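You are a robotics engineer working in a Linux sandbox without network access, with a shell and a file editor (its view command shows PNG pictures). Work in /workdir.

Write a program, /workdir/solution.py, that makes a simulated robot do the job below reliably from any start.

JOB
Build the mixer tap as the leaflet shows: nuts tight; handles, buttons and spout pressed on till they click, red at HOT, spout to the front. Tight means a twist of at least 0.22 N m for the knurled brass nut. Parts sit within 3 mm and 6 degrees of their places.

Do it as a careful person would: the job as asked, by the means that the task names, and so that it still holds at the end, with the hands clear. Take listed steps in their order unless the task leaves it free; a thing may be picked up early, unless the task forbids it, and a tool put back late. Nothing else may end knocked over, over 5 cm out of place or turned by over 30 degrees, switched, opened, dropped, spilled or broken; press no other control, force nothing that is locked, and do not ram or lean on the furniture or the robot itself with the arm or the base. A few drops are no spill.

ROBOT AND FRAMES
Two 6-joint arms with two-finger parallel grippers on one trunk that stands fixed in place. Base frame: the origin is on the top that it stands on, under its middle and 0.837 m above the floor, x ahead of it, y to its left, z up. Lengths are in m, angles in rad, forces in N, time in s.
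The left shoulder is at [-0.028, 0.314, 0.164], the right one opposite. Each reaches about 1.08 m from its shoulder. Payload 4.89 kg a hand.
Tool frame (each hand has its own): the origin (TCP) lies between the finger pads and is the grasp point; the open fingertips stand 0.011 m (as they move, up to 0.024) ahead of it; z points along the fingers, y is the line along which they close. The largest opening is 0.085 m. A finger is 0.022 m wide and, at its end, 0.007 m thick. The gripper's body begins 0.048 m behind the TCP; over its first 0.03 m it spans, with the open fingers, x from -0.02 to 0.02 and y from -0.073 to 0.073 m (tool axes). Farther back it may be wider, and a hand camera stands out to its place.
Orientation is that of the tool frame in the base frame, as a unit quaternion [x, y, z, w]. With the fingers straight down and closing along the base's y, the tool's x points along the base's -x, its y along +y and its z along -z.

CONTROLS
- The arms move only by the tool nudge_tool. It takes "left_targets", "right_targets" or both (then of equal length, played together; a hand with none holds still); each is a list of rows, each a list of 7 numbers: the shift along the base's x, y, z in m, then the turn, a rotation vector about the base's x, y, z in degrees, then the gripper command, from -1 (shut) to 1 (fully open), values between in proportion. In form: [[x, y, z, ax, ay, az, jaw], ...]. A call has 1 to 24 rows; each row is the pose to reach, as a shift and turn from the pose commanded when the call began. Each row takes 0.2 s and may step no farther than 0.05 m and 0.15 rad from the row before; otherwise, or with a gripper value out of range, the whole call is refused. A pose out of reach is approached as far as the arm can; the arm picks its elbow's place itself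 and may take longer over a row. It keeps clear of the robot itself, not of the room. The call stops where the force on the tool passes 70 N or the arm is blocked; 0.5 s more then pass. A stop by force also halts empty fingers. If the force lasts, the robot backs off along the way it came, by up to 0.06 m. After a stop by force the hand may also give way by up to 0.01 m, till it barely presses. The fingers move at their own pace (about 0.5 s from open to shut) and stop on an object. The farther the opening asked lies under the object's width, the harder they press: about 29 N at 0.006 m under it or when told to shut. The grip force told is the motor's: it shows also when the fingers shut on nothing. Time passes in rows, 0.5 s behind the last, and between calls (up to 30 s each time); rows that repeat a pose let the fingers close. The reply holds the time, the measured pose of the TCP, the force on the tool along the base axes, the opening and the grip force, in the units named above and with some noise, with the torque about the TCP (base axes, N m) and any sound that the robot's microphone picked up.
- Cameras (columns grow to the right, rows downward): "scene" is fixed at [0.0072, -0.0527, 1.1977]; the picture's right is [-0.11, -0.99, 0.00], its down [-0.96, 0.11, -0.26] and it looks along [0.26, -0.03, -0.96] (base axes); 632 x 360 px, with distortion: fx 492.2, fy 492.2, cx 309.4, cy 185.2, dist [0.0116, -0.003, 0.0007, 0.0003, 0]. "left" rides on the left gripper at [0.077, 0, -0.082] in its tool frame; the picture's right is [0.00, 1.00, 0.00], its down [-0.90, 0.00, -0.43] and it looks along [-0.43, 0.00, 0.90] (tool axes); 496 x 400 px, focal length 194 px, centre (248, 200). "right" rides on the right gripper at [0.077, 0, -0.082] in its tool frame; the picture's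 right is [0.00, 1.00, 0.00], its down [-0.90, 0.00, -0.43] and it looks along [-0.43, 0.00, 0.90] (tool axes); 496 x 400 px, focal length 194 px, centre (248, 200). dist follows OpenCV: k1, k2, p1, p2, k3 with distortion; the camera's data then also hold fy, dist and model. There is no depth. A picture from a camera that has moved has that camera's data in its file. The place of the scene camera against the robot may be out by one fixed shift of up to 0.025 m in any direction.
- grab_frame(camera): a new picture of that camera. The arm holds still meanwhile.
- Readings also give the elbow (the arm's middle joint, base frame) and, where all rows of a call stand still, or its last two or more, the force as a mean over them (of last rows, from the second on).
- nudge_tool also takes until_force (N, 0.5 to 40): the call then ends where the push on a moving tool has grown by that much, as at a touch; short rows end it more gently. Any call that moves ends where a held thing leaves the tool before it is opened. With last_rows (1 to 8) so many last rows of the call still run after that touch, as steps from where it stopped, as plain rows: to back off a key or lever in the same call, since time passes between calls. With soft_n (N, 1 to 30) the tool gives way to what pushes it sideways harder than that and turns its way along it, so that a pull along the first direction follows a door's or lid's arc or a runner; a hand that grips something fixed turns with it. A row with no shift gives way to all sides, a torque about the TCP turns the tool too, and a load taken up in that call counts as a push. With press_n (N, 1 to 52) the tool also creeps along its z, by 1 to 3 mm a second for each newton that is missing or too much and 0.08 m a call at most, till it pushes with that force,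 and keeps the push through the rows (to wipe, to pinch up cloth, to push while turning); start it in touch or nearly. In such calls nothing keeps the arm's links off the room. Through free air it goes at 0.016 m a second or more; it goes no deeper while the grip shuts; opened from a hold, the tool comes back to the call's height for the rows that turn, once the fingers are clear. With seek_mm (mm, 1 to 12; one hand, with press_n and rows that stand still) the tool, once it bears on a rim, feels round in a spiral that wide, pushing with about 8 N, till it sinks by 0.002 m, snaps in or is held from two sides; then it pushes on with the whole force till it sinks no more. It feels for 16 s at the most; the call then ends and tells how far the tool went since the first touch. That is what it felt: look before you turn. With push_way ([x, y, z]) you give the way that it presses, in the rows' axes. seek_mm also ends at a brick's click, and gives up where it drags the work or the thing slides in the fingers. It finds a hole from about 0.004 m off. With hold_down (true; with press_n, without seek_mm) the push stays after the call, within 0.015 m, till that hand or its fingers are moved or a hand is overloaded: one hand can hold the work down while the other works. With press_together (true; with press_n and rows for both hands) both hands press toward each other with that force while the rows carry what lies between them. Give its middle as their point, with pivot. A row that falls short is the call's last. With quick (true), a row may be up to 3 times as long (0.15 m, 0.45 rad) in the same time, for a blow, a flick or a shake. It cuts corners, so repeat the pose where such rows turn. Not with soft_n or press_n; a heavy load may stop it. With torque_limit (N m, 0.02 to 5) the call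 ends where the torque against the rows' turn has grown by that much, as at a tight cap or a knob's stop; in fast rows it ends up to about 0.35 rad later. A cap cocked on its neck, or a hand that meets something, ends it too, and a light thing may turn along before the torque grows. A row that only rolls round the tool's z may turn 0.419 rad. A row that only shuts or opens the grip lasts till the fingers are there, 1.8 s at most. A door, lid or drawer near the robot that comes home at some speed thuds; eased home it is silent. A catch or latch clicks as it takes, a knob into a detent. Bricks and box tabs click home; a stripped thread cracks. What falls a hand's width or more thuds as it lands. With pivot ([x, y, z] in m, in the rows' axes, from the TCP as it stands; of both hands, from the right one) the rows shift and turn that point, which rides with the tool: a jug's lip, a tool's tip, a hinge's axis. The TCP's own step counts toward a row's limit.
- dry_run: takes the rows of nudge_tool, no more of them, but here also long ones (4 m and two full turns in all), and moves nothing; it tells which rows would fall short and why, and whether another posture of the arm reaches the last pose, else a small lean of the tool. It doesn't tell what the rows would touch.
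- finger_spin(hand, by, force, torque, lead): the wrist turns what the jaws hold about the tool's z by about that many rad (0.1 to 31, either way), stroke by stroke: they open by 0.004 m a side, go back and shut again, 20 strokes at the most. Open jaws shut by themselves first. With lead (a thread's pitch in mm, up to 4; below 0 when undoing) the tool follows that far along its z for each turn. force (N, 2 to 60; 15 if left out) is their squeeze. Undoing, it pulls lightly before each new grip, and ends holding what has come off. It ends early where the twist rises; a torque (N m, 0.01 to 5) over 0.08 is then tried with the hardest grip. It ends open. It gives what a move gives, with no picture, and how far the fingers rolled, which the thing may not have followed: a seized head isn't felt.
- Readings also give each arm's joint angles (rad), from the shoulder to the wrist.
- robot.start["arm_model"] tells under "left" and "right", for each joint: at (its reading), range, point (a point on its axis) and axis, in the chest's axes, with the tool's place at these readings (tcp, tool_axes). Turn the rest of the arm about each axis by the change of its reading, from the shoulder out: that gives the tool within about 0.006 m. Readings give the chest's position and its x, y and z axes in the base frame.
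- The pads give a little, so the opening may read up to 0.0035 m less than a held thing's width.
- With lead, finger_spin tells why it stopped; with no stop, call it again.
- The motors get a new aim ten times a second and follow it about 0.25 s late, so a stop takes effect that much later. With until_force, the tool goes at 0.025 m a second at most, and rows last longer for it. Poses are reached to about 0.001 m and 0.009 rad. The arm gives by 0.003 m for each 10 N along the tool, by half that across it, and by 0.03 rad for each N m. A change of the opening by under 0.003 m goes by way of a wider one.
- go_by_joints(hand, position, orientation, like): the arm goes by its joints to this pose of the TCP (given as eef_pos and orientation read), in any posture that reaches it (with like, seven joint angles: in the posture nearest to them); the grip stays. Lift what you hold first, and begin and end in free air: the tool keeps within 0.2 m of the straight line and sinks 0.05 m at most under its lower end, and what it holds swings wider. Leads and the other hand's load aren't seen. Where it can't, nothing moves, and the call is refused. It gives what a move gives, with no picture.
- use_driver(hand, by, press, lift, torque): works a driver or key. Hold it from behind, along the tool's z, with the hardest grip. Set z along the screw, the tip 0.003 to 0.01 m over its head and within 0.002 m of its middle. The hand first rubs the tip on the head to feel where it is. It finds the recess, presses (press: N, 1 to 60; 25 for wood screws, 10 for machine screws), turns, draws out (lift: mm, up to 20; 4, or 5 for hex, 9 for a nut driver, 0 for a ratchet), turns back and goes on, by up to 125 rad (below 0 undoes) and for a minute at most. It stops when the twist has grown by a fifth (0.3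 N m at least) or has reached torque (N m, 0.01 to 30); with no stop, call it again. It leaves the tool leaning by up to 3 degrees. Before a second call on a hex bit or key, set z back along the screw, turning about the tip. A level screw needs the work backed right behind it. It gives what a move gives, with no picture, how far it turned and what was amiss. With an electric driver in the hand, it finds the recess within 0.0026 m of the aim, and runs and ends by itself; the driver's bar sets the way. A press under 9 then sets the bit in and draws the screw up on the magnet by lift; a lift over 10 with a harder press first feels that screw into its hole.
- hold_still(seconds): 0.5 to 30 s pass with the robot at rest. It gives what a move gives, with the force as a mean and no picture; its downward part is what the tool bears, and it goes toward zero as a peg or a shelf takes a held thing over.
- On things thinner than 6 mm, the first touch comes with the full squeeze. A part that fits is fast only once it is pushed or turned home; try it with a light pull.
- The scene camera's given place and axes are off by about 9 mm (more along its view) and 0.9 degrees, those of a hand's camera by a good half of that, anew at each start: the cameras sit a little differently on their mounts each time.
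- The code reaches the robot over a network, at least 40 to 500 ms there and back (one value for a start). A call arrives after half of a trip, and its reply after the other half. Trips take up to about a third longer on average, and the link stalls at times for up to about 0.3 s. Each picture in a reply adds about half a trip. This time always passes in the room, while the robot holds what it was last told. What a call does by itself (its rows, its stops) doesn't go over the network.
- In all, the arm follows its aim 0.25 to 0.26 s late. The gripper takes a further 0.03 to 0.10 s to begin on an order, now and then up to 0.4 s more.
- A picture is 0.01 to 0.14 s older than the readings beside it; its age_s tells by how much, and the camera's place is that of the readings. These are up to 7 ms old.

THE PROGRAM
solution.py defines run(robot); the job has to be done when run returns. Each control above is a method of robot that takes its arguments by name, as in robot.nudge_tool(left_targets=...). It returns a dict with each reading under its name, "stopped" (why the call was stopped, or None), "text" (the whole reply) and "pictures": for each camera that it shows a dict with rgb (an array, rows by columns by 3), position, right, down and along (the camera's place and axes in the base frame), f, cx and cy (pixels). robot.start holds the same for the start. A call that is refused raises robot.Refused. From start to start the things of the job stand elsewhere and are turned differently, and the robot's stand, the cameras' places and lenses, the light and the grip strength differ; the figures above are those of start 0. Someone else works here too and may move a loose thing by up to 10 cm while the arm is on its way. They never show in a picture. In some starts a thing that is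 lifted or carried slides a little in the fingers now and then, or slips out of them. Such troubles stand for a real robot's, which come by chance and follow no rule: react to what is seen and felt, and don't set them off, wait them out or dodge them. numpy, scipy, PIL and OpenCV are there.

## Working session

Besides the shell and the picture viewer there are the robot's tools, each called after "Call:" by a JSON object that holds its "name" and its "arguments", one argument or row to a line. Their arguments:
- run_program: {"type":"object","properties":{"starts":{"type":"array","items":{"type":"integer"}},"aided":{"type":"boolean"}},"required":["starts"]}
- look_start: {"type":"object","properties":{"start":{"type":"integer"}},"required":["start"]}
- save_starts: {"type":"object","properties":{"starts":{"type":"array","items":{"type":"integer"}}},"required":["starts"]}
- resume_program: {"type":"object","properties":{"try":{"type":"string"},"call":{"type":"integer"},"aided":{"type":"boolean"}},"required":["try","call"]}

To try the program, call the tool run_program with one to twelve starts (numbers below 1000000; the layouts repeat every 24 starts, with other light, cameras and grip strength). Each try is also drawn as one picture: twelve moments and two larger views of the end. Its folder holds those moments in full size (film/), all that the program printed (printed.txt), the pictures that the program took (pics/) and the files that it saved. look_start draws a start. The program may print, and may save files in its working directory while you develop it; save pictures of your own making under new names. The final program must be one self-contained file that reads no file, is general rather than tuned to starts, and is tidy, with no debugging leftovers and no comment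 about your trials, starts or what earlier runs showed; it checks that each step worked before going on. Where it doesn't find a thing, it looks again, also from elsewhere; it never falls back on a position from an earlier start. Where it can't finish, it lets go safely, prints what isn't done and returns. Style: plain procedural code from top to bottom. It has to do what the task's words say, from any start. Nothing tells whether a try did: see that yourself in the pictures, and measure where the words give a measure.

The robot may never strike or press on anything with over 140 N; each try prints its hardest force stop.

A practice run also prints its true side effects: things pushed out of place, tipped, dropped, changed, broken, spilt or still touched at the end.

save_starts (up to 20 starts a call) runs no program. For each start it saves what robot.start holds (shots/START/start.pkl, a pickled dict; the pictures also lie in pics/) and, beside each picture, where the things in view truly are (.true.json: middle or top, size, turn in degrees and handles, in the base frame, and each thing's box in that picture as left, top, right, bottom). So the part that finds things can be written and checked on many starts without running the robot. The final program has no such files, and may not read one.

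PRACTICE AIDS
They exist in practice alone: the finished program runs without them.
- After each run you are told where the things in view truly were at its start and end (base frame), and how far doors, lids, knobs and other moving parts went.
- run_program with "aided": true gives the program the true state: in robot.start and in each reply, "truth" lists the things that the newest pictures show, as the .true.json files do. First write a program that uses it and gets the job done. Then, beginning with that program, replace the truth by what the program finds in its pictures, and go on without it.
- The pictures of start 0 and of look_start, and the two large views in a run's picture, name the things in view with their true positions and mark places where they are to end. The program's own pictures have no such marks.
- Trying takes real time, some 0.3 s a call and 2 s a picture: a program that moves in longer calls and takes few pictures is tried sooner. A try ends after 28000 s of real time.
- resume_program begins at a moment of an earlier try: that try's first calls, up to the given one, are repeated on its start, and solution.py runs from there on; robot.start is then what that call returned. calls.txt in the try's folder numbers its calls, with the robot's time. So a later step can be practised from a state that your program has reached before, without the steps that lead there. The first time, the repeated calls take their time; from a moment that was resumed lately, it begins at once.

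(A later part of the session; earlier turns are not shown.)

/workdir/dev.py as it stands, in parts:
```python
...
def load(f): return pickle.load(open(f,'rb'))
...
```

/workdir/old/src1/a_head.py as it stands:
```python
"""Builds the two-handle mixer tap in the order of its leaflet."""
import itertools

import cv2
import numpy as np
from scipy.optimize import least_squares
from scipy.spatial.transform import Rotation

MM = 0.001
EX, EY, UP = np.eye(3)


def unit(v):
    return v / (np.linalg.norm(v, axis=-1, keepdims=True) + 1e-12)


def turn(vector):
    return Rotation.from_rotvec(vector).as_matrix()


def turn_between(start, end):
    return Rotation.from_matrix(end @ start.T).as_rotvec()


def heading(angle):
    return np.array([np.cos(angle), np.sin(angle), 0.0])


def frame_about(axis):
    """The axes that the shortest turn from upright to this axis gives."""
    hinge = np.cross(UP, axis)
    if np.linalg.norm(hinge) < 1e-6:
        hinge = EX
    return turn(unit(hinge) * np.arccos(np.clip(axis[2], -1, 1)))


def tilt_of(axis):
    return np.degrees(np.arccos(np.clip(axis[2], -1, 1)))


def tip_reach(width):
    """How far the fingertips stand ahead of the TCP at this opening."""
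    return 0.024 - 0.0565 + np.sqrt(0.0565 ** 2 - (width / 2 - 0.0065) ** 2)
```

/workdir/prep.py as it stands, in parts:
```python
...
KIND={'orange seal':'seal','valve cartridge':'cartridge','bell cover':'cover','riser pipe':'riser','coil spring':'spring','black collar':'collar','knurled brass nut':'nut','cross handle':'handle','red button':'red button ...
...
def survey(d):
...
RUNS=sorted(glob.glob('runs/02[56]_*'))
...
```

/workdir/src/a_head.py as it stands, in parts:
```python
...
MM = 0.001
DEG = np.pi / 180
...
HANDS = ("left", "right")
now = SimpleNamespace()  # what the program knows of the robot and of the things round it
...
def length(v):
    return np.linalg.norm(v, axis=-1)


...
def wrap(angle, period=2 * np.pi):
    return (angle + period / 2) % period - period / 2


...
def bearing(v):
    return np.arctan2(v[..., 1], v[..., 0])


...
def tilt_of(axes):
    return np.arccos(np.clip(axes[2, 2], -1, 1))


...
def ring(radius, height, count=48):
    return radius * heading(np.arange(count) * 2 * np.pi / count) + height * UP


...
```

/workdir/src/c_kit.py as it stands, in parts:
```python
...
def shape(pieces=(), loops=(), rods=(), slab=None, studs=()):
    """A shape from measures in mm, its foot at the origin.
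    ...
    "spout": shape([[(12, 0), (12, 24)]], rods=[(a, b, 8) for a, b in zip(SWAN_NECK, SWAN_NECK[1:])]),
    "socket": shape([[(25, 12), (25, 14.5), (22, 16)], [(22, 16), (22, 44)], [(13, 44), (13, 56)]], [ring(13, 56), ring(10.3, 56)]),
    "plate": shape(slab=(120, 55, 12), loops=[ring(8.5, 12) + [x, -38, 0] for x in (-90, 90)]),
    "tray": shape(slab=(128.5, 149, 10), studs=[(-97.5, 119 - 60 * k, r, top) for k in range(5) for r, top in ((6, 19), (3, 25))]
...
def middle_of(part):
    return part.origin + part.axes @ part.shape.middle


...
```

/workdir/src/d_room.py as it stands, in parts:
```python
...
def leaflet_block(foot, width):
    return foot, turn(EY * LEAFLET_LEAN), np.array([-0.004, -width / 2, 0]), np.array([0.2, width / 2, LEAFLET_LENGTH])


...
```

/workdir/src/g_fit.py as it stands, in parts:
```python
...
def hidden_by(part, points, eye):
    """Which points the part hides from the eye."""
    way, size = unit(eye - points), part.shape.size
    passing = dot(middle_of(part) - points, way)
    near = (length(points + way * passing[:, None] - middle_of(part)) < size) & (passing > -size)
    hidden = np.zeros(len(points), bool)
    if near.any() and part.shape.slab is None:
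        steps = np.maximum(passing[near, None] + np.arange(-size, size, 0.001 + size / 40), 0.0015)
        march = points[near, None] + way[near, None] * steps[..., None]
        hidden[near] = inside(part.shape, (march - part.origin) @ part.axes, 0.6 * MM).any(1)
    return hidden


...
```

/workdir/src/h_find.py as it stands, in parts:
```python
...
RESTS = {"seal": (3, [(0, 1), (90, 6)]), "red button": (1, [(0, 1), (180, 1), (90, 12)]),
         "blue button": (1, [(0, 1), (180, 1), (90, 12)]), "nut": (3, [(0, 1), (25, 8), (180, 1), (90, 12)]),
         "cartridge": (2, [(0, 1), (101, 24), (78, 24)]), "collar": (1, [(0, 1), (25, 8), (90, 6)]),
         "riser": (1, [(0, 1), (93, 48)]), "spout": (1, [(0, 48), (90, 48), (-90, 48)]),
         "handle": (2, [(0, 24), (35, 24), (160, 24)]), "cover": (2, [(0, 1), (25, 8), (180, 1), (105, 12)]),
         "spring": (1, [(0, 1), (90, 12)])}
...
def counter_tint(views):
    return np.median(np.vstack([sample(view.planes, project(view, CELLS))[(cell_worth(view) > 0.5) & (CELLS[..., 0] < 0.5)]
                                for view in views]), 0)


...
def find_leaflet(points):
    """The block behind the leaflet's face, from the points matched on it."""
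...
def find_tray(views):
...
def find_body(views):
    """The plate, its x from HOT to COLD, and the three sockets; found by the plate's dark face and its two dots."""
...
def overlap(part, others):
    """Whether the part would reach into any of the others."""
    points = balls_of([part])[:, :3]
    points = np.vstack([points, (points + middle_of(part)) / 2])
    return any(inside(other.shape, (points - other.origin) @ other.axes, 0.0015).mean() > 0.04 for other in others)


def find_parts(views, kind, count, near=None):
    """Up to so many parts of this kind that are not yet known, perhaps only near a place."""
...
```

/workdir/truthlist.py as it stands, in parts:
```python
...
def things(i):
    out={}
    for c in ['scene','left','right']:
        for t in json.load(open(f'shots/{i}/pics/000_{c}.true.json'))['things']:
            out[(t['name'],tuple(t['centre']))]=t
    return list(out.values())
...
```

View /workdir/v/a.png

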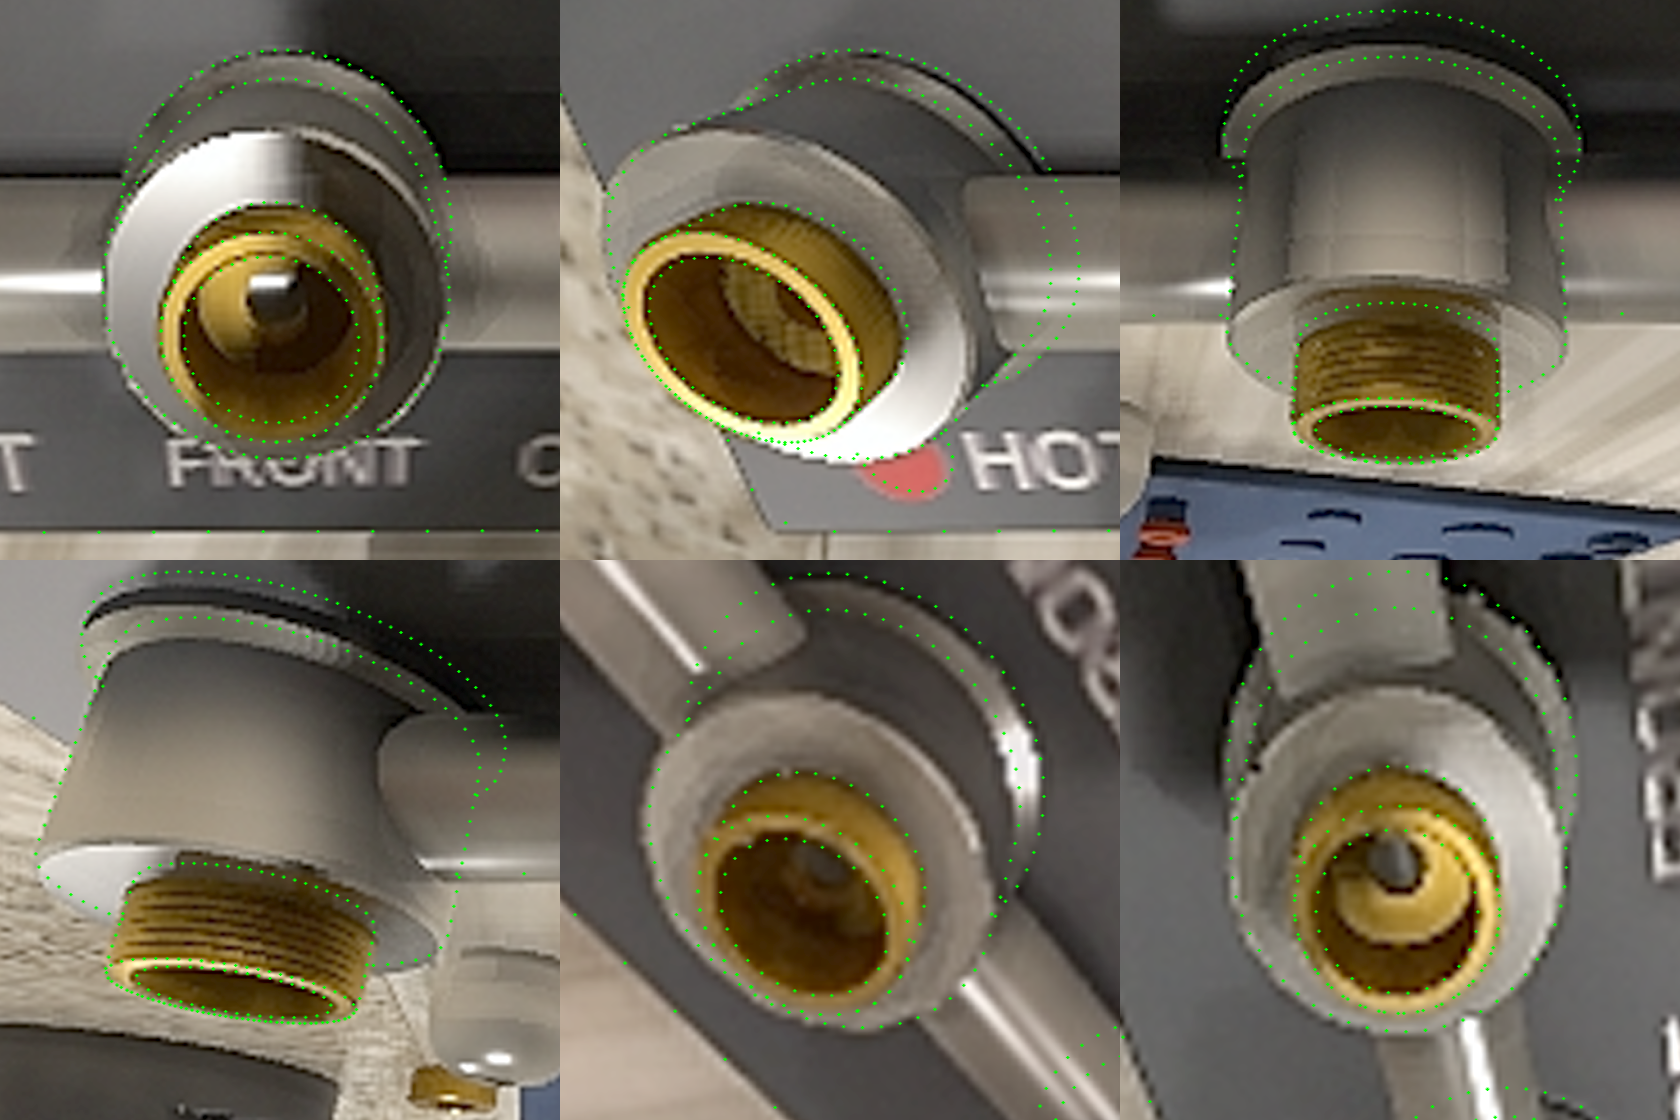

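```bash
cd /workdir && python3 - <<'E'
s=open('src/c_kit.py').read()
s=s.replace("[[(25, 12), (25, 14.5), (22, 16)], [(22, 16), (22, 44)], [(13, 44), (13, 56)]], [ring(13, 56), ring(10.3, 56)]","[[(25, 14), (25, 16.5), (22, 20)], [(22, 20), (22, 43.6)], [(13, 45.5), (13, 56)]],\n                    [ring(22, 43.6), ring(13, 56), ring(10.3, 56)]")
s=s.replace("for x in (-90, 90)])","for x in (-90, 90)],\n                   rods=[((18 * k, 0, 28), (58 * k, 0, 28), 12) for k in (-1, 1)])")
open('src/c_kit.py','w').write(s)
s=open('src/g_fit.py').read()
s=s.replace("if near.any() and part.shape.slab is None:","if near.any() and part.kind != \"tray\":")
open('src/g_fit.py','w').write(s)
E
cat > t12.py <<'E'
from prep import *
L=load('layouts.pkl')
def setup(d):
    vs,out,T=survey(d); n=int(d.split('start')[1])%24
    for t in L[n]:
        k=KIND.get(t['name'],t['name'])
        if not any(u['kind']==k and length(np.array(u['centre'])-t['centre'])<0.012 for u in T): T.append(dict(t,kind=k))
    now.tint={h:counter_tint([v for v in vs if v.hand==h]) for h in HANDS}
    now.leaflet=leaflet_block(np.array([0.49,-0.2,0]),0.7); now.leaflet=find_leaflet(np.vstack([out[h][2] for h in HANDS])); now.things=[]
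    now.things=[find_tray(vs)]+find_body(vs)
    return vs,T
def err(p,T):
    c=[t for t in T if t['kind']==p.kind]
    if not c: return '?'
    t=min(c,key=lambda t:length(middle_of(p)-t['centre'])); e=length(middle_of(p)-t['centre'])/MM
    return 'e%.1f tilt %d/%d'%(e,tilt_of(p.axes)/DEG,t['tilt']) if e<15 else 'FALSE'
if __name__=='__main__':
  for d in [RUNS[i] for i in eval(sys.argv[1])]:
    t0=time.time(); vs,T=setup(d); b=now.things[1]; tb=[t for t in T if t['kind']=='plate'][0]
    print(d[9:],'leaflet',now.leaflet[0]/MM,now.leaflet[3][1]*2,'tray',now.things[0].origin/MM,'body',(b.origin-tb['centre'])[:2]/MM,wrap(bearing(b.axes[:,0])-tb['yaw']*DEG)/DEG,'%.1fs'%(time.time()-t0))
    for kind,(count,_) in RESTS.items():
        t0=time.time(); g=find_parts(vs,kind,count); f=next(g)
        if kind in('cartridge','spring','nut','cover','collar'): f=next(g)
        if kind=='cartridge': f=next(g)
        keep=[]
        for x in sorted(f,key=lambda x:-x[0]):
            if not overlap(x[-1],[k[-1] for k in keep]): keep.append(x)
        print('  ',kind,'%.1fs'%(time.time()-t0),' | '.join('%.2f c%.2f m%.2f %s'%(x[0],x[1],x[2],err(x[-1],T)) for x in keep[:count+2]))
        now.things+=[x[-1] for x in keep[:count]]
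E
python3 t12.py "[2,9]"
```

```text
start241 leaflet [ 488.1  -159.14    0.  ] 0.43810105847590863 tray [ 295.25 -404.      0.  ] body [-0.64  0.69] -0.2977995824404306 3.5s
   seal 1.8s 0.83 c0.35 m0.58 e0.9 tilt 0/0 | 0.81 c0.39 m0.58 e0.9 tilt 0/0 | 0.80 c0.34 m0.57 e0.8 tilt 0/0 | 0.67 c0.19 m0.46 FALSE
   red button 0.8s 0.90 c0.20 m0.63 e0.4 tilt 19/0 | 0.80 c0.23 m0.54 FALSE
   blue button 1.1s 0.65 c0.34 m0.54 ? | 0.65 c0.07 m0.46 ?
   nut 2.9s 0.89 c0.25 m0.60 e0.7 tilt 0/0 | 0.86 c0.35 m0.62 e0.8 tilt 0/0 | 0.81 c0.38 m0.58 e0.8 tilt 0/0
   cartridge 9.8s 0.74 c0.48 m0.54 e0.8 tilt 0/0 | 0.69 c0.46 m0.53 e0.4 tilt 0/0 | 0.47 c0.11 m0.39 FALSE
   collar 5.9s 0.74 c0.40 m0.50 e0.8 tilt 0/0 | 0.44 c0.29 m0.37 FALSE
   riser 2.3s 0.69 c0.54 m0.47 e0.3 tilt 0/0 | 0.32 c0.47 m0.26 FALSE
   spout 7.5s 0.68 c0.71 m0.45 e1.8 tilt 0/0 | 0.24 c0.71 m0.24 FALSE | 0.21 c0.80 m0.24 FALSE
   handle 22.0s 0.59 c0.73 m0.43 e0.6 tilt 0/0 | 0.58 c0.77 m0.42 e0.7 tilt 0/0 | 0.27 c0.80 m0.22 FALSE
   cover 13.1s 0.60 c0.84 m0.45 e0.5 tilt 0/0 | 0.57 c0.85 m0.38 e0.8 tilt 0/0 | 0.27 c0.32 m0.33 FALSE
   spring 18.3s 0.65 c0.08 m0.44 FALSE | 0.63 c0.06 m0.44 FALSE | 0.63 c0.85 m0.43 e0.9 tilt 93/90
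start253 leaflet [ 536.74 -119.28    0.  ] 0.4315207775621219 tray [ 340.72 -364.1     0.  ] body [-0.16  0.06] 0.4864744765262965 3.2s
   seal 1.9s 0.86 c0.36 m0.58 e0.2 tilt 0/0 | 0.86 c0.41 m0.59 e0.2 tilt 0/0 | 0.84 c0.39 m0.59 e0.4 tilt 0/0 | 0.79 c0.18 m0.50 FALSE
   red button 0.9s 0.90 c0.26 m0.64 e1.2 tilt 0/0 | 0.69 c0.22 m0.52 FALSE
   blue button 1.1s 0.68 c0.36 m0.54 e1.1 tilt 14/0 | 0.59 c0.09 m0.48 FALSE
   nut 3.6s 0.89 c0.24 m0.63 e0.6 tilt 0/0 | 0.81 c0.42 m0.57 e0.6 tilt 0/0 | 0.80 c0.40 m0.58 e0.8 tilt 27/24
   cartridge 14.9s 0.79 c0.43 m0.54 e0.7 tilt 0/0 | 0.71 c0.51 m0.49 e1.5 tilt 100/102 | 0.47 c0.12 m0.34 FALSE | 0.43 c0.13 m0.39 FALSE
   collar 5.0s 0.68 c0.19 m0.54 e5.2 tilt 18/0 | 0.52 c0.14 m0.32 FALSE
   riser 2.8s 0.65 c0.48 m0.45 e0.6 tilt 0/0 | 0.32 c0.36 m0.28 FALSE | 0.29 c0.39 m0.28 FALSE
   spout 7.6s 0.65 c0.66 m0.49 e0.7 tilt 0/0 | 0.25 c0.69 m0.20 FALSE | 0.16 c0.71 m0.20 FALSE
   handle 22.2s 0.61 c0.79 m0.40 e0.7 tilt 0/0 | 0.57 c0.71 m0.38 e0.8 tilt 0/0 | 0.35 c0.79 m0.21 FALSE | 0.26 c0.47 m0.23 FALSE
   cover 12.2s 0.66 c0.56 m0.34 FALSE | 0.55 c0.81 m0.38 e0.4 tilt 0/0 | 0.52 c0.84 m0.41 e1.0 tilt 0/0 | 0.35 c0.34 m0.34 FALSE
   spring 17.7s 0.69 c0.85 m0.52 e0.9 tilt 0/0 | 0.59 c0.08 m0.42 FALSE | 0.55 c0.18 m0.44 FALSE
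```

```bash
cd /workdir && ls && wc -l src/*.py && cat build.sh && cat src/a_head.py src/b_robot.py
```

```text
__pycache__
build.sh
cache
calib.py
dev.py
dev0.py
devtail.py
e1.py
e2.py
e3.py
e4.py
e5.py
e6.py
e7.py
e8.py
e9.py
explib.py
fake.py
geo.py
kin.py
layouts.pkl
layouts.py
mk.sh
old
pics
prep.py
rect.py
runs
sheet.py
shots
solution.py
src
start0
t1.py
t10.py
t11.py
t12.py
t2.py
t3.py
t4.py
t5.py
t6.py
t7.py
t8.py
t9.py
t_cal.py
truthlist.py
v
   86 src/a_head.py
  141 src/b_robot.py
   77 src/c_kit.py
   66 src/d_room.py
  146 src/e_move.py
  106 src/f_cam.py
  100 src/g_fit.py
  237 src/h_find.py
   14 src/z_run.py
  973 total
#!/bin/bash
# ./build.sh [dev]
cat src/[a-z]_*.py > solution.py
if [ "$1" = dev ]; then cat devtail.py >> solution.py; fi
python3 -m py_compile solution.py && wc -l solution.py
"""Builds the two-handle mixer tap in the order of its leaflet."""
import itertools
from types import SimpleNamespace

import cv2
import numpy as np
from scipy.ndimage import maximum_filter
from scipy.optimize import least_squares
from scipy.spatial.distance import cdist
from scipy.spatial.transform import Rotation

MM = 0.001
DEG = np.pi / 180
EX, EY, UP = np.eye(3)
HANDS = ("left", "right")
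now = SimpleNamespace()  # what the program knows of the robot and of the things round it


class Trouble(Exception):
    """A step did not work; it may be tried again."""


def length(v):
    return np.linalg.norm(v, axis=-1)


def unit(v):
    return v / (length(v)[..., None] + 1e-12)


def dot(a, b):
    return (a * b).sum(-1)


def wrap(angle, period=2 * np.pi):
    return (angle + period / 2) % period - period / 2


def turn(vector):
    return Rotation.from_rotvec(vector).as_matrix()


def turn_between(start, end):
    return Rotation.from_matrix(end @ start.T).as_rotvec()


def heading(angle):
    return np.stack([np.cos(angle), np.sin(angle), 0.0 * angle], -1)


def bearing(v):
    return np.arctan2(v[..., 1], v[..., 0])


def level(v):
    return v * [1, 1, 0]


def frame_about(axis):
    """Axes with this z and a level y."""
    hinge = np.cross(UP, axis)
    hinge = unit(hinge) if length(hinge) > 1e-6 else EY
    return np.column_stack([np.cross(hinge, axis), hinge, axis])


def tilt_of(axes):
    return np.arccos(np.clip(axes[2, 2], -1, 1))


def pointing(yaw, lean=0.0):
    """Tool axes: fingers down, leaning toward the yaw; the camera is on the far side from it."""
    ahead, lean = heading(np.asarray(yaw, float)), np.asarray(lean, float)[..., None]
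    x, z = -ahead * np.cos(lean) - UP * np.sin(lean), ahead * np.sin(lean) - UP * np.cos(lean)
    return np.stack([x, np.cross(z, x), z], -1)


def ring(radius, height, count=48):
    return radius * heading(np.arange(count) * 2 * np.pi / count) + height * UP


def spread(corners, step):
    """Points on the line through the corners, at most a step apart."""
    corners = np.asarray(corners, float)
    legs = [np.linspace(a, b, int(np.ceil(length(b - a) / step)), endpoint=False) for a, b in zip(corners, corners[1:])]
    return np.vstack(legs + [corners[-1:]])


# ---------------------------------------------------------------- the robot's build

SIDE = {"left": -1, "right": 1}
UPPER_ARM, FOREARM, WRIST_OUT, WRIST_ACROSS, HAND_LENGTH = 0.425, 0.392, 0.1, 0.134, 0.242
JOINT_LOW, JOINT_HIGH = np.array([[-2.94, -1.6, 0.35, -1.1, 0.35, -3.0], [2.94, 1.9, 2.8, 4.7, 2.8, 3.0]])
FULL_OPENING = 0.085
PAD_HALF_WIDTH = 0.011


def other(hand):
    return HANDS[hand == "left"]


def arm_base(hand):
    return np.array([0.06, -0.42 * SIDE[hand], 0.164])


def arm_chain(hand, joints):
    """The places of an arm's joints, from its foot to the TCP, and the tool's axes."""
    side, (swing, shoulder, elbow, wrist, bend, roll) = SIDE[hand], np.moveaxis(joints, -1, 0)[..., None]
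    ahead = heading(side * swing[..., 0])
    across = side * np.cross(UP, ahead)
    slope = shoulder + elbow - wrist
    out, below = np.cos(slope) * ahead - np.sin(slope) * UP, -np.sin(slope) * ahead - np.cos(slope) * UP
    z = np.sin(bend) * below + np.cos(bend) * across
    x = -np.cos(roll) * out - side * np.sin(roll) * np.cross(z, out)
    links = [arm_base(hand) + 0 * ahead, 0.138 * across, UPPER_ARM * (np.sin(shoulder) * ahead + np.cos(shoulder) * UP),
             -0.131 * across, FOREARM * (np.sin(shoulder + elbow) * ahead + np.cos(shoulder + elbow) * UP),
             0.127 * across, WRIST_OUT * out, HAND_LENGTH * z]
    return np.cumsum(np.stack(links, -2), -2), np.stack([x, np.cross(z, x), z], -1)


def tool_pose(hand, joints):
    chain, tool = arm_chain(hand, joints)
    return chain[..., -1, :], tool


def joints_for(hand, tcp, tool):
    """Joint angles, elbow up, for these tool poses; not a number where the arm can't take the pose."""
    side, z = SIDE[hand], tool[..., 2]
    wrist = tcp - HAND_LENGTH * z - arm_base(hand)
    with np.errstate(invalid="ignore"):
        swing = wrap(bearing(wrist) - side * np.arcsin(WRIST_ACROSS / length(level(wrist))))
        ahead = heading(swing)
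        across = side * np.cross(UP, ahead)
        below = unit(z - dot(z, across)[..., None] * across)
        out = side * np.cross(below, across)
        reach = wrist - WRIST_OUT * out
        far, high = dot(reach, ahead), reach[..., 2]
        elbow = np.arccos((far ** 2 + high ** 2 - UPPER_ARM ** 2 - FOREARM ** 2) / (2 * UPPER_ARM * FOREARM))
    shoulder = np.arctan2(far, high) - np.arctan2(FOREARM * np.sin(elbow), UPPER_ARM + FOREARM * np.cos(elbow))
    slope = np.arctan2(-out[..., 2], dot(out, ahead))
    roll = np.arctan2(-side * dot(tool[..., 0], np.cross(z, out)), -dot(tool[..., 0], out))
    joints = np.stack([side * swing, shoulder, elbow, wrap(shoulder + elbow - slope - 1.8) + 1.8,
                       np.arctan2(dot(z, below), dot(z, across)), roll + 0 * swing], -1)
    return np.where(((joints > JOINT_LOW) & (joints < JOINT_HIGH)).all(-1, keepdims=True), joints, np.nan)


def tip_reach(width):
    """How far the fingertips stand ahead of the TCP at this opening."""
    return 0.024 - 0.0565 + np.sqrt(0.0565 ** 2 - (width / 2 - 0.0065) ** 2)


def hand_boxes(width):
    """Low and high corners, in the tool frame, of boxes round the hand's +y half: six of the gripper, three behind."""
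    half, tip = width / 2 / MM, tip_reach(width) / MM
    boxes = np.array([(-11, 11, half, half + 7, tip - 38, tip), (-10, 10, half + 7, half + 13, tip - 42, tip - 6),
                      (-14, 14, half, half + 22, tip - 52, tip - 39), (-18, 18, half * 0.8, half + 33, tip - 66, tip - 46),
                      (-19, 19, half * 0.4, min(half + 45, 73), -95, tip - 66), (-20, 20, 0, 30, -100, -49),
                      (-58, -32, 0, 18, -122, -79), (60, 102, 0, 17, -117, -80), (36, 70, 0, 8, -122, -99)]) * MM
    return boxes[:, 0::2], boxes[:, 1::2]


def hand_corners(width):
    low, high = hand_boxes(width)
    corners = np.concatenate([low + (high - low) * pick for pick in itertools.product((0, 0.5, 1), (0, 1), (0, 1))])
    return np.concatenate([corners, corners * [1, -1, 1]])


# Balls along the arm: the link of the chain, how far along it, the radius.
ARM_BALLS = np.array([(link, along, radius) for link, first, last, count, radius in
                      [(0, 0, 1.15, 4, 0.064), (1, 0.12, 1, 9, 0.058), (2, -0.15, 1, 3, 0.06), (3, 0.12, 1, 9, 0.046),
                       (4, -0.1, 1.1, 4, 0.046), (5, -0.2, 1.1, 4, 0.046), (6, -0.05, 0.52, 6, 0.042)]
                      for along in np.linspace(first, last, count)])
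INNER_ARM, WRIST = ARM_BALLS[:, 0] < 2, ARM_BALLS[:, 0] > 3


def arm_balls(chain):
    link = ARM_BALLS[:, 0].astype(int)
    return chain[..., link, :] + ARM_BALLS[:, 1:2] * (chain[..., link + 1, :] - chain[..., link, :])


def with_radius(points, radius):
    return np.concatenate([points, np.broadcast_to(radius, points.shape[:-1])[..., None]], -1)


def trunk_balls():
    """The arms' feet and the camera's pole between them, as rows of x, y, z and radius."""
    feet = [(*arm_base(hand)[:2], z, r) for hand in HANDS for z, r in ((0, 0.088), (0.035, 0.086), (0.07, 0.08), (0.115, 0.078))]
    pole = [(0.02, 0, z, 0.072) for z in (0.01, 0.05, 0.09)] + [(-0.025, 0, z, 0.02) for z in np.arange(0.15, 0.7, 0.025)]
    return np.array(feet + pole)


def gap_to_boxes(points, low, high):
    """Distances from points (..., 3) to boxes; below zero inside."""
    beyond = np.maximum(low - points[..., None, :], points[..., None, :] - high)
    return length(np.maximum(beyond, 0)) + np.minimum(beyond.max(-1), 0)


def hand_gap(tcp, tool, width, balls):
    """For each tool pose, the least distance from the hand's boxes to the balls (x, y, z, radius)."""
    local = np.einsum("nmi,nij->nmj", balls[..., :3] - tcp[:, None], tool)
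    local[..., 1] = abs(local[..., 1])
    pose, ball = np.nonzero(length(local - [0.02, 0, -0.055]) - balls[..., 3] < 0.135)
    low, high = hand_boxes(width)
    gaps = np.full(len(tcp), 0.03)
    radii = np.broadcast_to(balls[..., 3], local.shape[:2])[pose, ball]
    np.minimum.at(gaps, pose, gap_to_boxes(local[pose, ball], low, high).min(-1, initial=1) - radii)
    return gaps


def ball_gap(centres, radii, balls):
    """For each set of centres (n, m, 3), the least distance from its balls to the other balls."""
    if not len(balls):
        return np.ones(len(centres))
    gaps = (cdist(centres.reshape(-1, 3), balls[:, :3]) - balls[:, 3]).min(1)
    return (gaps.reshape(centres.shape[:2]) - radii).min(1)


def robot_gap(hand, joints, width, other_joints):
    """For each posture, the room to spare between the arm and itself, the trunk and the other arm."""
    chain, tool = arm_chain(hand, joints)
    balls, radii = arm_balls(chain), ARM_BALLS[:, 2]
    other_chain, other_tool = arm_chain(other(hand), other_joints)
    other_hand = other_chain[-1] + hand_corners(FULL_OPENING)[::2] @ other_tool.T
    fixed = np.vstack([trunk_balls(), with_radius(arm_balls(other_chain), radii + 0.016), with_radius(other_hand, 0.03)])
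    folded = length(balls[:, WRIST, None] - balls[:, None, INNER_ARM]) - radii[WRIST, None] - radii[INNER_ARM] - 0.02
    outer = ARM_BALLS[:, 0] > 1
    return np.min([ball_gap(balls[:, outer], radii[outer], fixed), folded.min((1, 2)), hand_gap(chain[:, -1], tool, width, fixed),
                   hand_gap(chain[:, -1], tool, width, with_radius(balls, radii + 0.016)[:, ~WRIST])], 0)
```

```bash
cd /workdir && cat src/c_kit.py src/d_room.py
```

```text
# ---------------------------------------------------------------- the kit

def shape(pieces=(), loops=(), rods=(), slab=None, studs=()):
    """A shape from measures in mm, its foot at the origin.

    pieces: convex round bodies as (radius, height) from below; loops: further edges that show; rods: (end, end, radius);
    slab: half length, half width and height of a flat base; studs: (x, y, radius, top) of what stands on it.
    """
    balls = [with_radius(ring(r, z, int(r + 3)), 0.0) for piece in pieces for r, z in spread(piece, 8)]
    balls += [with_radius(spread([a, b], r), r) for a, b, r in rods]
    balls += [with_radius(ring(r, z, int(r + 3)) + [x, y, 0], 0.0) for x, y, r, top in studs for z in np.arange(top, 12, -8)]
    if slab:
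        rim = np.array([(1, 1, 1), (-1, 1, 1), (-1, -1, 1), (1, -1, 1), (1, 1, 1)]) * slab
        loops, balls = [spread(rim, 10)[:-1], *loops], balls + [with_radius(spread(rim, 6), 0.0)]
    balls = np.vstack(balls) * MM
    low, high = (balls[:, :3] - balls[:, 3:]).min(0), (balls[:, :3] + balls[:, 3:]).max(0)
    return SimpleNamespace(pieces=[np.array(piece) * MM for piece in pieces], loops=[loop * MM for loop in loops],
                           rods=[(np.array(a) * MM, np.array(b) * MM, r * MM) for a, b, r in rods], slab=slab and np.array(slab) * MM,
                           balls=balls, middle=(low + high) / 2, height=high[2],
                           size=(length(balls[:, :3] - (low + high) / 2) + balls[:, 3]).max())


FOOT = [[(9, 0), (9, 8)], [(12.5, 8), (12.5, 10.5)]]
SWAN_NECK = [(0, 0, 30)] + [(52 - 52 * np.cos(a), 0, 63 + 52 * np.sin(a)) for a in np.linspace(0, np.pi, 9)] + [(104, 0, 44)]
CROSS = [EX, EY, -EX, -EY]
BUTTON = shape([[(8.8, 0), (8.8, 8.5), (7.8, 10)]])
SHAPES = {
    "seal": shape([[(8.6, 0), (9, 0.6), (9, 5.4), (8.6, 6)]], [ring(3.8, 6)]),
    "riser": shape(FOOT + [[(7.5, 10.5), (7.5, 102)]], [ring(7.5, 102)]),
    "cartridge": shape(FOOT + [[(8.9, 10.5), (8.9, 26), (8.3, 26.6)], [(3.9, 26.6), (3.9, 52), (3.2, 52.6)]]),
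    "nut": shape([[(18, 0), (18, 14.3), (17.3, 15)]], [ring(17.7, 14.7), ring(10, 15)]),
    "cover": shape([[(22, 0), (22, 17), (21, 23), (18, 28), (13, 32.5), (8, 34)]], [ring(4.7, 34)]),
    "handle": shape([[(9, 0), (9, 22), (8, 23)], [(3.5, 23), (3.5, 29)]],
                    rods=[(way * a + 17 * UP, way * 22.5 + 17 * UP, r) for way in CROSS for a, r in ((10, 3.7), (22.45, 5.8))]),
    "red button": BUTTON,
    "blue button": BUTTON,
    "spring": shape([[(12, 0), (12, 60)]], [ring(9, 60)]),
    "collar": shape([[(14, 0), (14, 10)]], [ring(14, 10), ring(8.5, 10)]),
    "spout": shape([[(12, 0), (12, 24)]], rods=[(a, b, 8) for a, b in zip(SWAN_NECK, SWAN_NECK[1:])]),
    "socket": shape([[(25, 14), (25, 16.5), (22, 20)], [(22, 20), (22, 43.6)], [(13, 45.5), (13, 56)]],
                    [ring(22, 43.6), ring(13, 56), ring(10.3, 56)]),
    "plate": shape(slab=(120, 55, 12), loops=[ring(8.5, 12) + [x, -38, 0] for x in (-90, 90)],
                   rods=[((18 * k, 0, 28), (58 * k, 0, 28), 12) for k in (-1, 1)]),
    "tray": shape(slab=(128.5, 149, 10), studs=[(-97.5, 119 - 60 * k, r, top) for k in range(5) for r, top in ((6, 19), (3, 25))]
                  + [(97.5, y, 13, 16) for y in (123, 73, 24)] + [(32.5, y, 15, 13) for y in (114, 38)]
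                  + [(-32.5, y, 10, 13) for y in (118, 56, -7, -64)] + [(-32.5, -123, 7, 35), (97.5, -28, 7, 30), (97.5, -132, 8, 44)]),
}
SOCKET_SPACING, RED_DOT, BLUE_DOT = 0.076, np.array([-0.09, -0.038, 0]), np.array([0.09, -0.038, 0])


def thing(kind, origin, axes=np.eye(3)):
    return SimpleNamespace(kind=kind, shape=SHAPES[kind], origin=np.asarray(origin, float), axes=axes)


def shifted(part, shift, spin=np.eye(3), pivot=np.zeros(3)):
    return thing(part.kind, pivot + shift + spin @ (part.origin - pivot), spin @ part.axes)


def middle_of(part):
    return part.origin + part.axes @ part.shape.middle


def balls_of(parts):
    return np.vstack([np.zeros((0, 4))] + [with_radius(p.origin + p.shape.balls[:, :3] @ p.axes.T, p.shape.balls[:, 3]) for p in parts])


def inside(form, points, skin):
    """Which points, in a shape's own frame, lie deeper than the skin in it."""
    radii, found = np.hypot(points[..., 0], points[..., 1]), np.zeros(points.shape[:-1], bool)
    for piece in form.pieces:
        found |= radii < np.interp(points[..., 2], piece[:, 1], piece[:, 0], left=0, right=0) - skin
    for a, b, radius in form.rods:
        along = np.clip((points - a) @ (b - a) / dot(b - a, b - a), 0, 1)
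        found |= length(points - a - along[..., None] * (b - a)) < radius - skin
    return found


# ---------------------------------------------------------------- room to move

# Space that the arms keep out of, as low and high corners: wall, wall cupboards, the sink's side and its tap, the counter's end.
KEEP_OUT = np.array([[(0.68, -2, -1), (2, 2, 2)], [(0.36, -2, 0.64), (2, 2, 2)], [(0, 0.6, -1), (2, 2, 2)],
                     [(0.48, 0.2, -1), (2, 0.5, 0.4)], [(-0.15, -2, -1), (2, -0.77, 0.26)], [(-0.15, -2, -1), (0.06, -0.6, 0.14)]])
LEAFLET_LEAN, LEAFLET_LENGTH, LEAFLET_WIDTH = 36 * DEG, 0.328, 0.42
TRAVEL_FLOOR, TRAVEL_GAP = 0.062, 0.018


def leaflet_block(foot, width):
    return foot, turn(EY * LEAFLET_LEAN), np.array([-0.004, -width / 2, 0]), np.array([0.2, width / 2, LEAFLET_LENGTH])


def room_gap(points):
    """Distances from points to the room's fittings and the leaflet."""
    foot, axes, low, high = now.leaflet
    return np.minimum(gap_to_boxes(points, KEEP_OUT[:, 0], KEEP_OUT[:, 1]).min(-1),
                      gap_to_boxes((points - foot) @ axes, low[None], high[None])[..., 0])


def ground_gap(points, things):
    """Distances from points to the counter and the slabs on it. Height is well known, so it counts threefold."""
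    stretch = np.array([1, 1, 3])
    gaps = [3 * points[..., 2]]
    for part in things:
        if part.shape.slab is not None:
            high = part.shape.slab[None] * stretch
            gaps.append(gap_to_boxes((points - part.origin) @ part.axes * stretch, -high, high)[..., 0])
    return np.min(gaps, 0)


def carried(tcp, tool, points):
    return tcp[:, None] + np.einsum("nij,mj->nmi", tool, points)


def balls_near(things, places, reach):
    balls = balls_of(things)
    return balls[((balls[:, :3] > places.min(0) - reach) & (balls[:, :3] < places.max(0) + reach)).all(1)]


def scene_gap(hand, joints, width, things):
    """For each posture, how near the hand and the arm come to the things and the room."""
    chain, tool = arm_chain(hand, joints)
    tcp, outer = chain[:, -1], ARM_BALLS[:, 0] > 0
    corners, arm, radii = carried(tcp, tool, hand_corners(width)), arm_balls(chain)[:, outer], ARM_BALLS[outer, 2]
    return np.min([hand_gap(tcp, tool, width, balls_near(things, tcp, 0.17)), ground_gap(corners, things).min(1),
                   room_gap(corners[:, ::2]).min(1), (np.minimum(room_gap(arm), arm[..., 2] - 0.015) - radii).min(1),
                   ball_gap(arm[:, -14:], radii[-14:] + 0.005, balls_of(things)[::9])], 0)


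def travel_gap(hand, joints):
    """As scene_gap for the hand with its load, kept over the height of the small parts; -1 where it meets the robot."""
    width = max(now.jaw[hand], width_of(hand))
    tcp, tool = tool_pose(hand, joints)
    gaps, lowest = scene_gap(hand, joints, width, now.things), carried(tcp, tool, hand_corners(width))[..., 2].min(1)
    if now.load:
        balls = balls_of([now.load])
        balls = balls[::1 + len(balls) // 45]
        load = carried(tcp, tool, balls[:, :3])
        gaps = np.min([gaps, ball_gap(load, balls[:, 3], balls_near(now.things, tcp, 0.17)), (room_gap(load) - balls[:, 3]).min(1),
                       ball_gap(load, balls[:, 3], trunk_balls())], 0)
        lowest = np.minimum(lowest, load[..., 2].min(1))
    free = robot_gap(hand, joints, width, joints_of(other(hand))) > -0.004
    return np.where(free, np.minimum(gaps, lowest - now.floor), -1)
```

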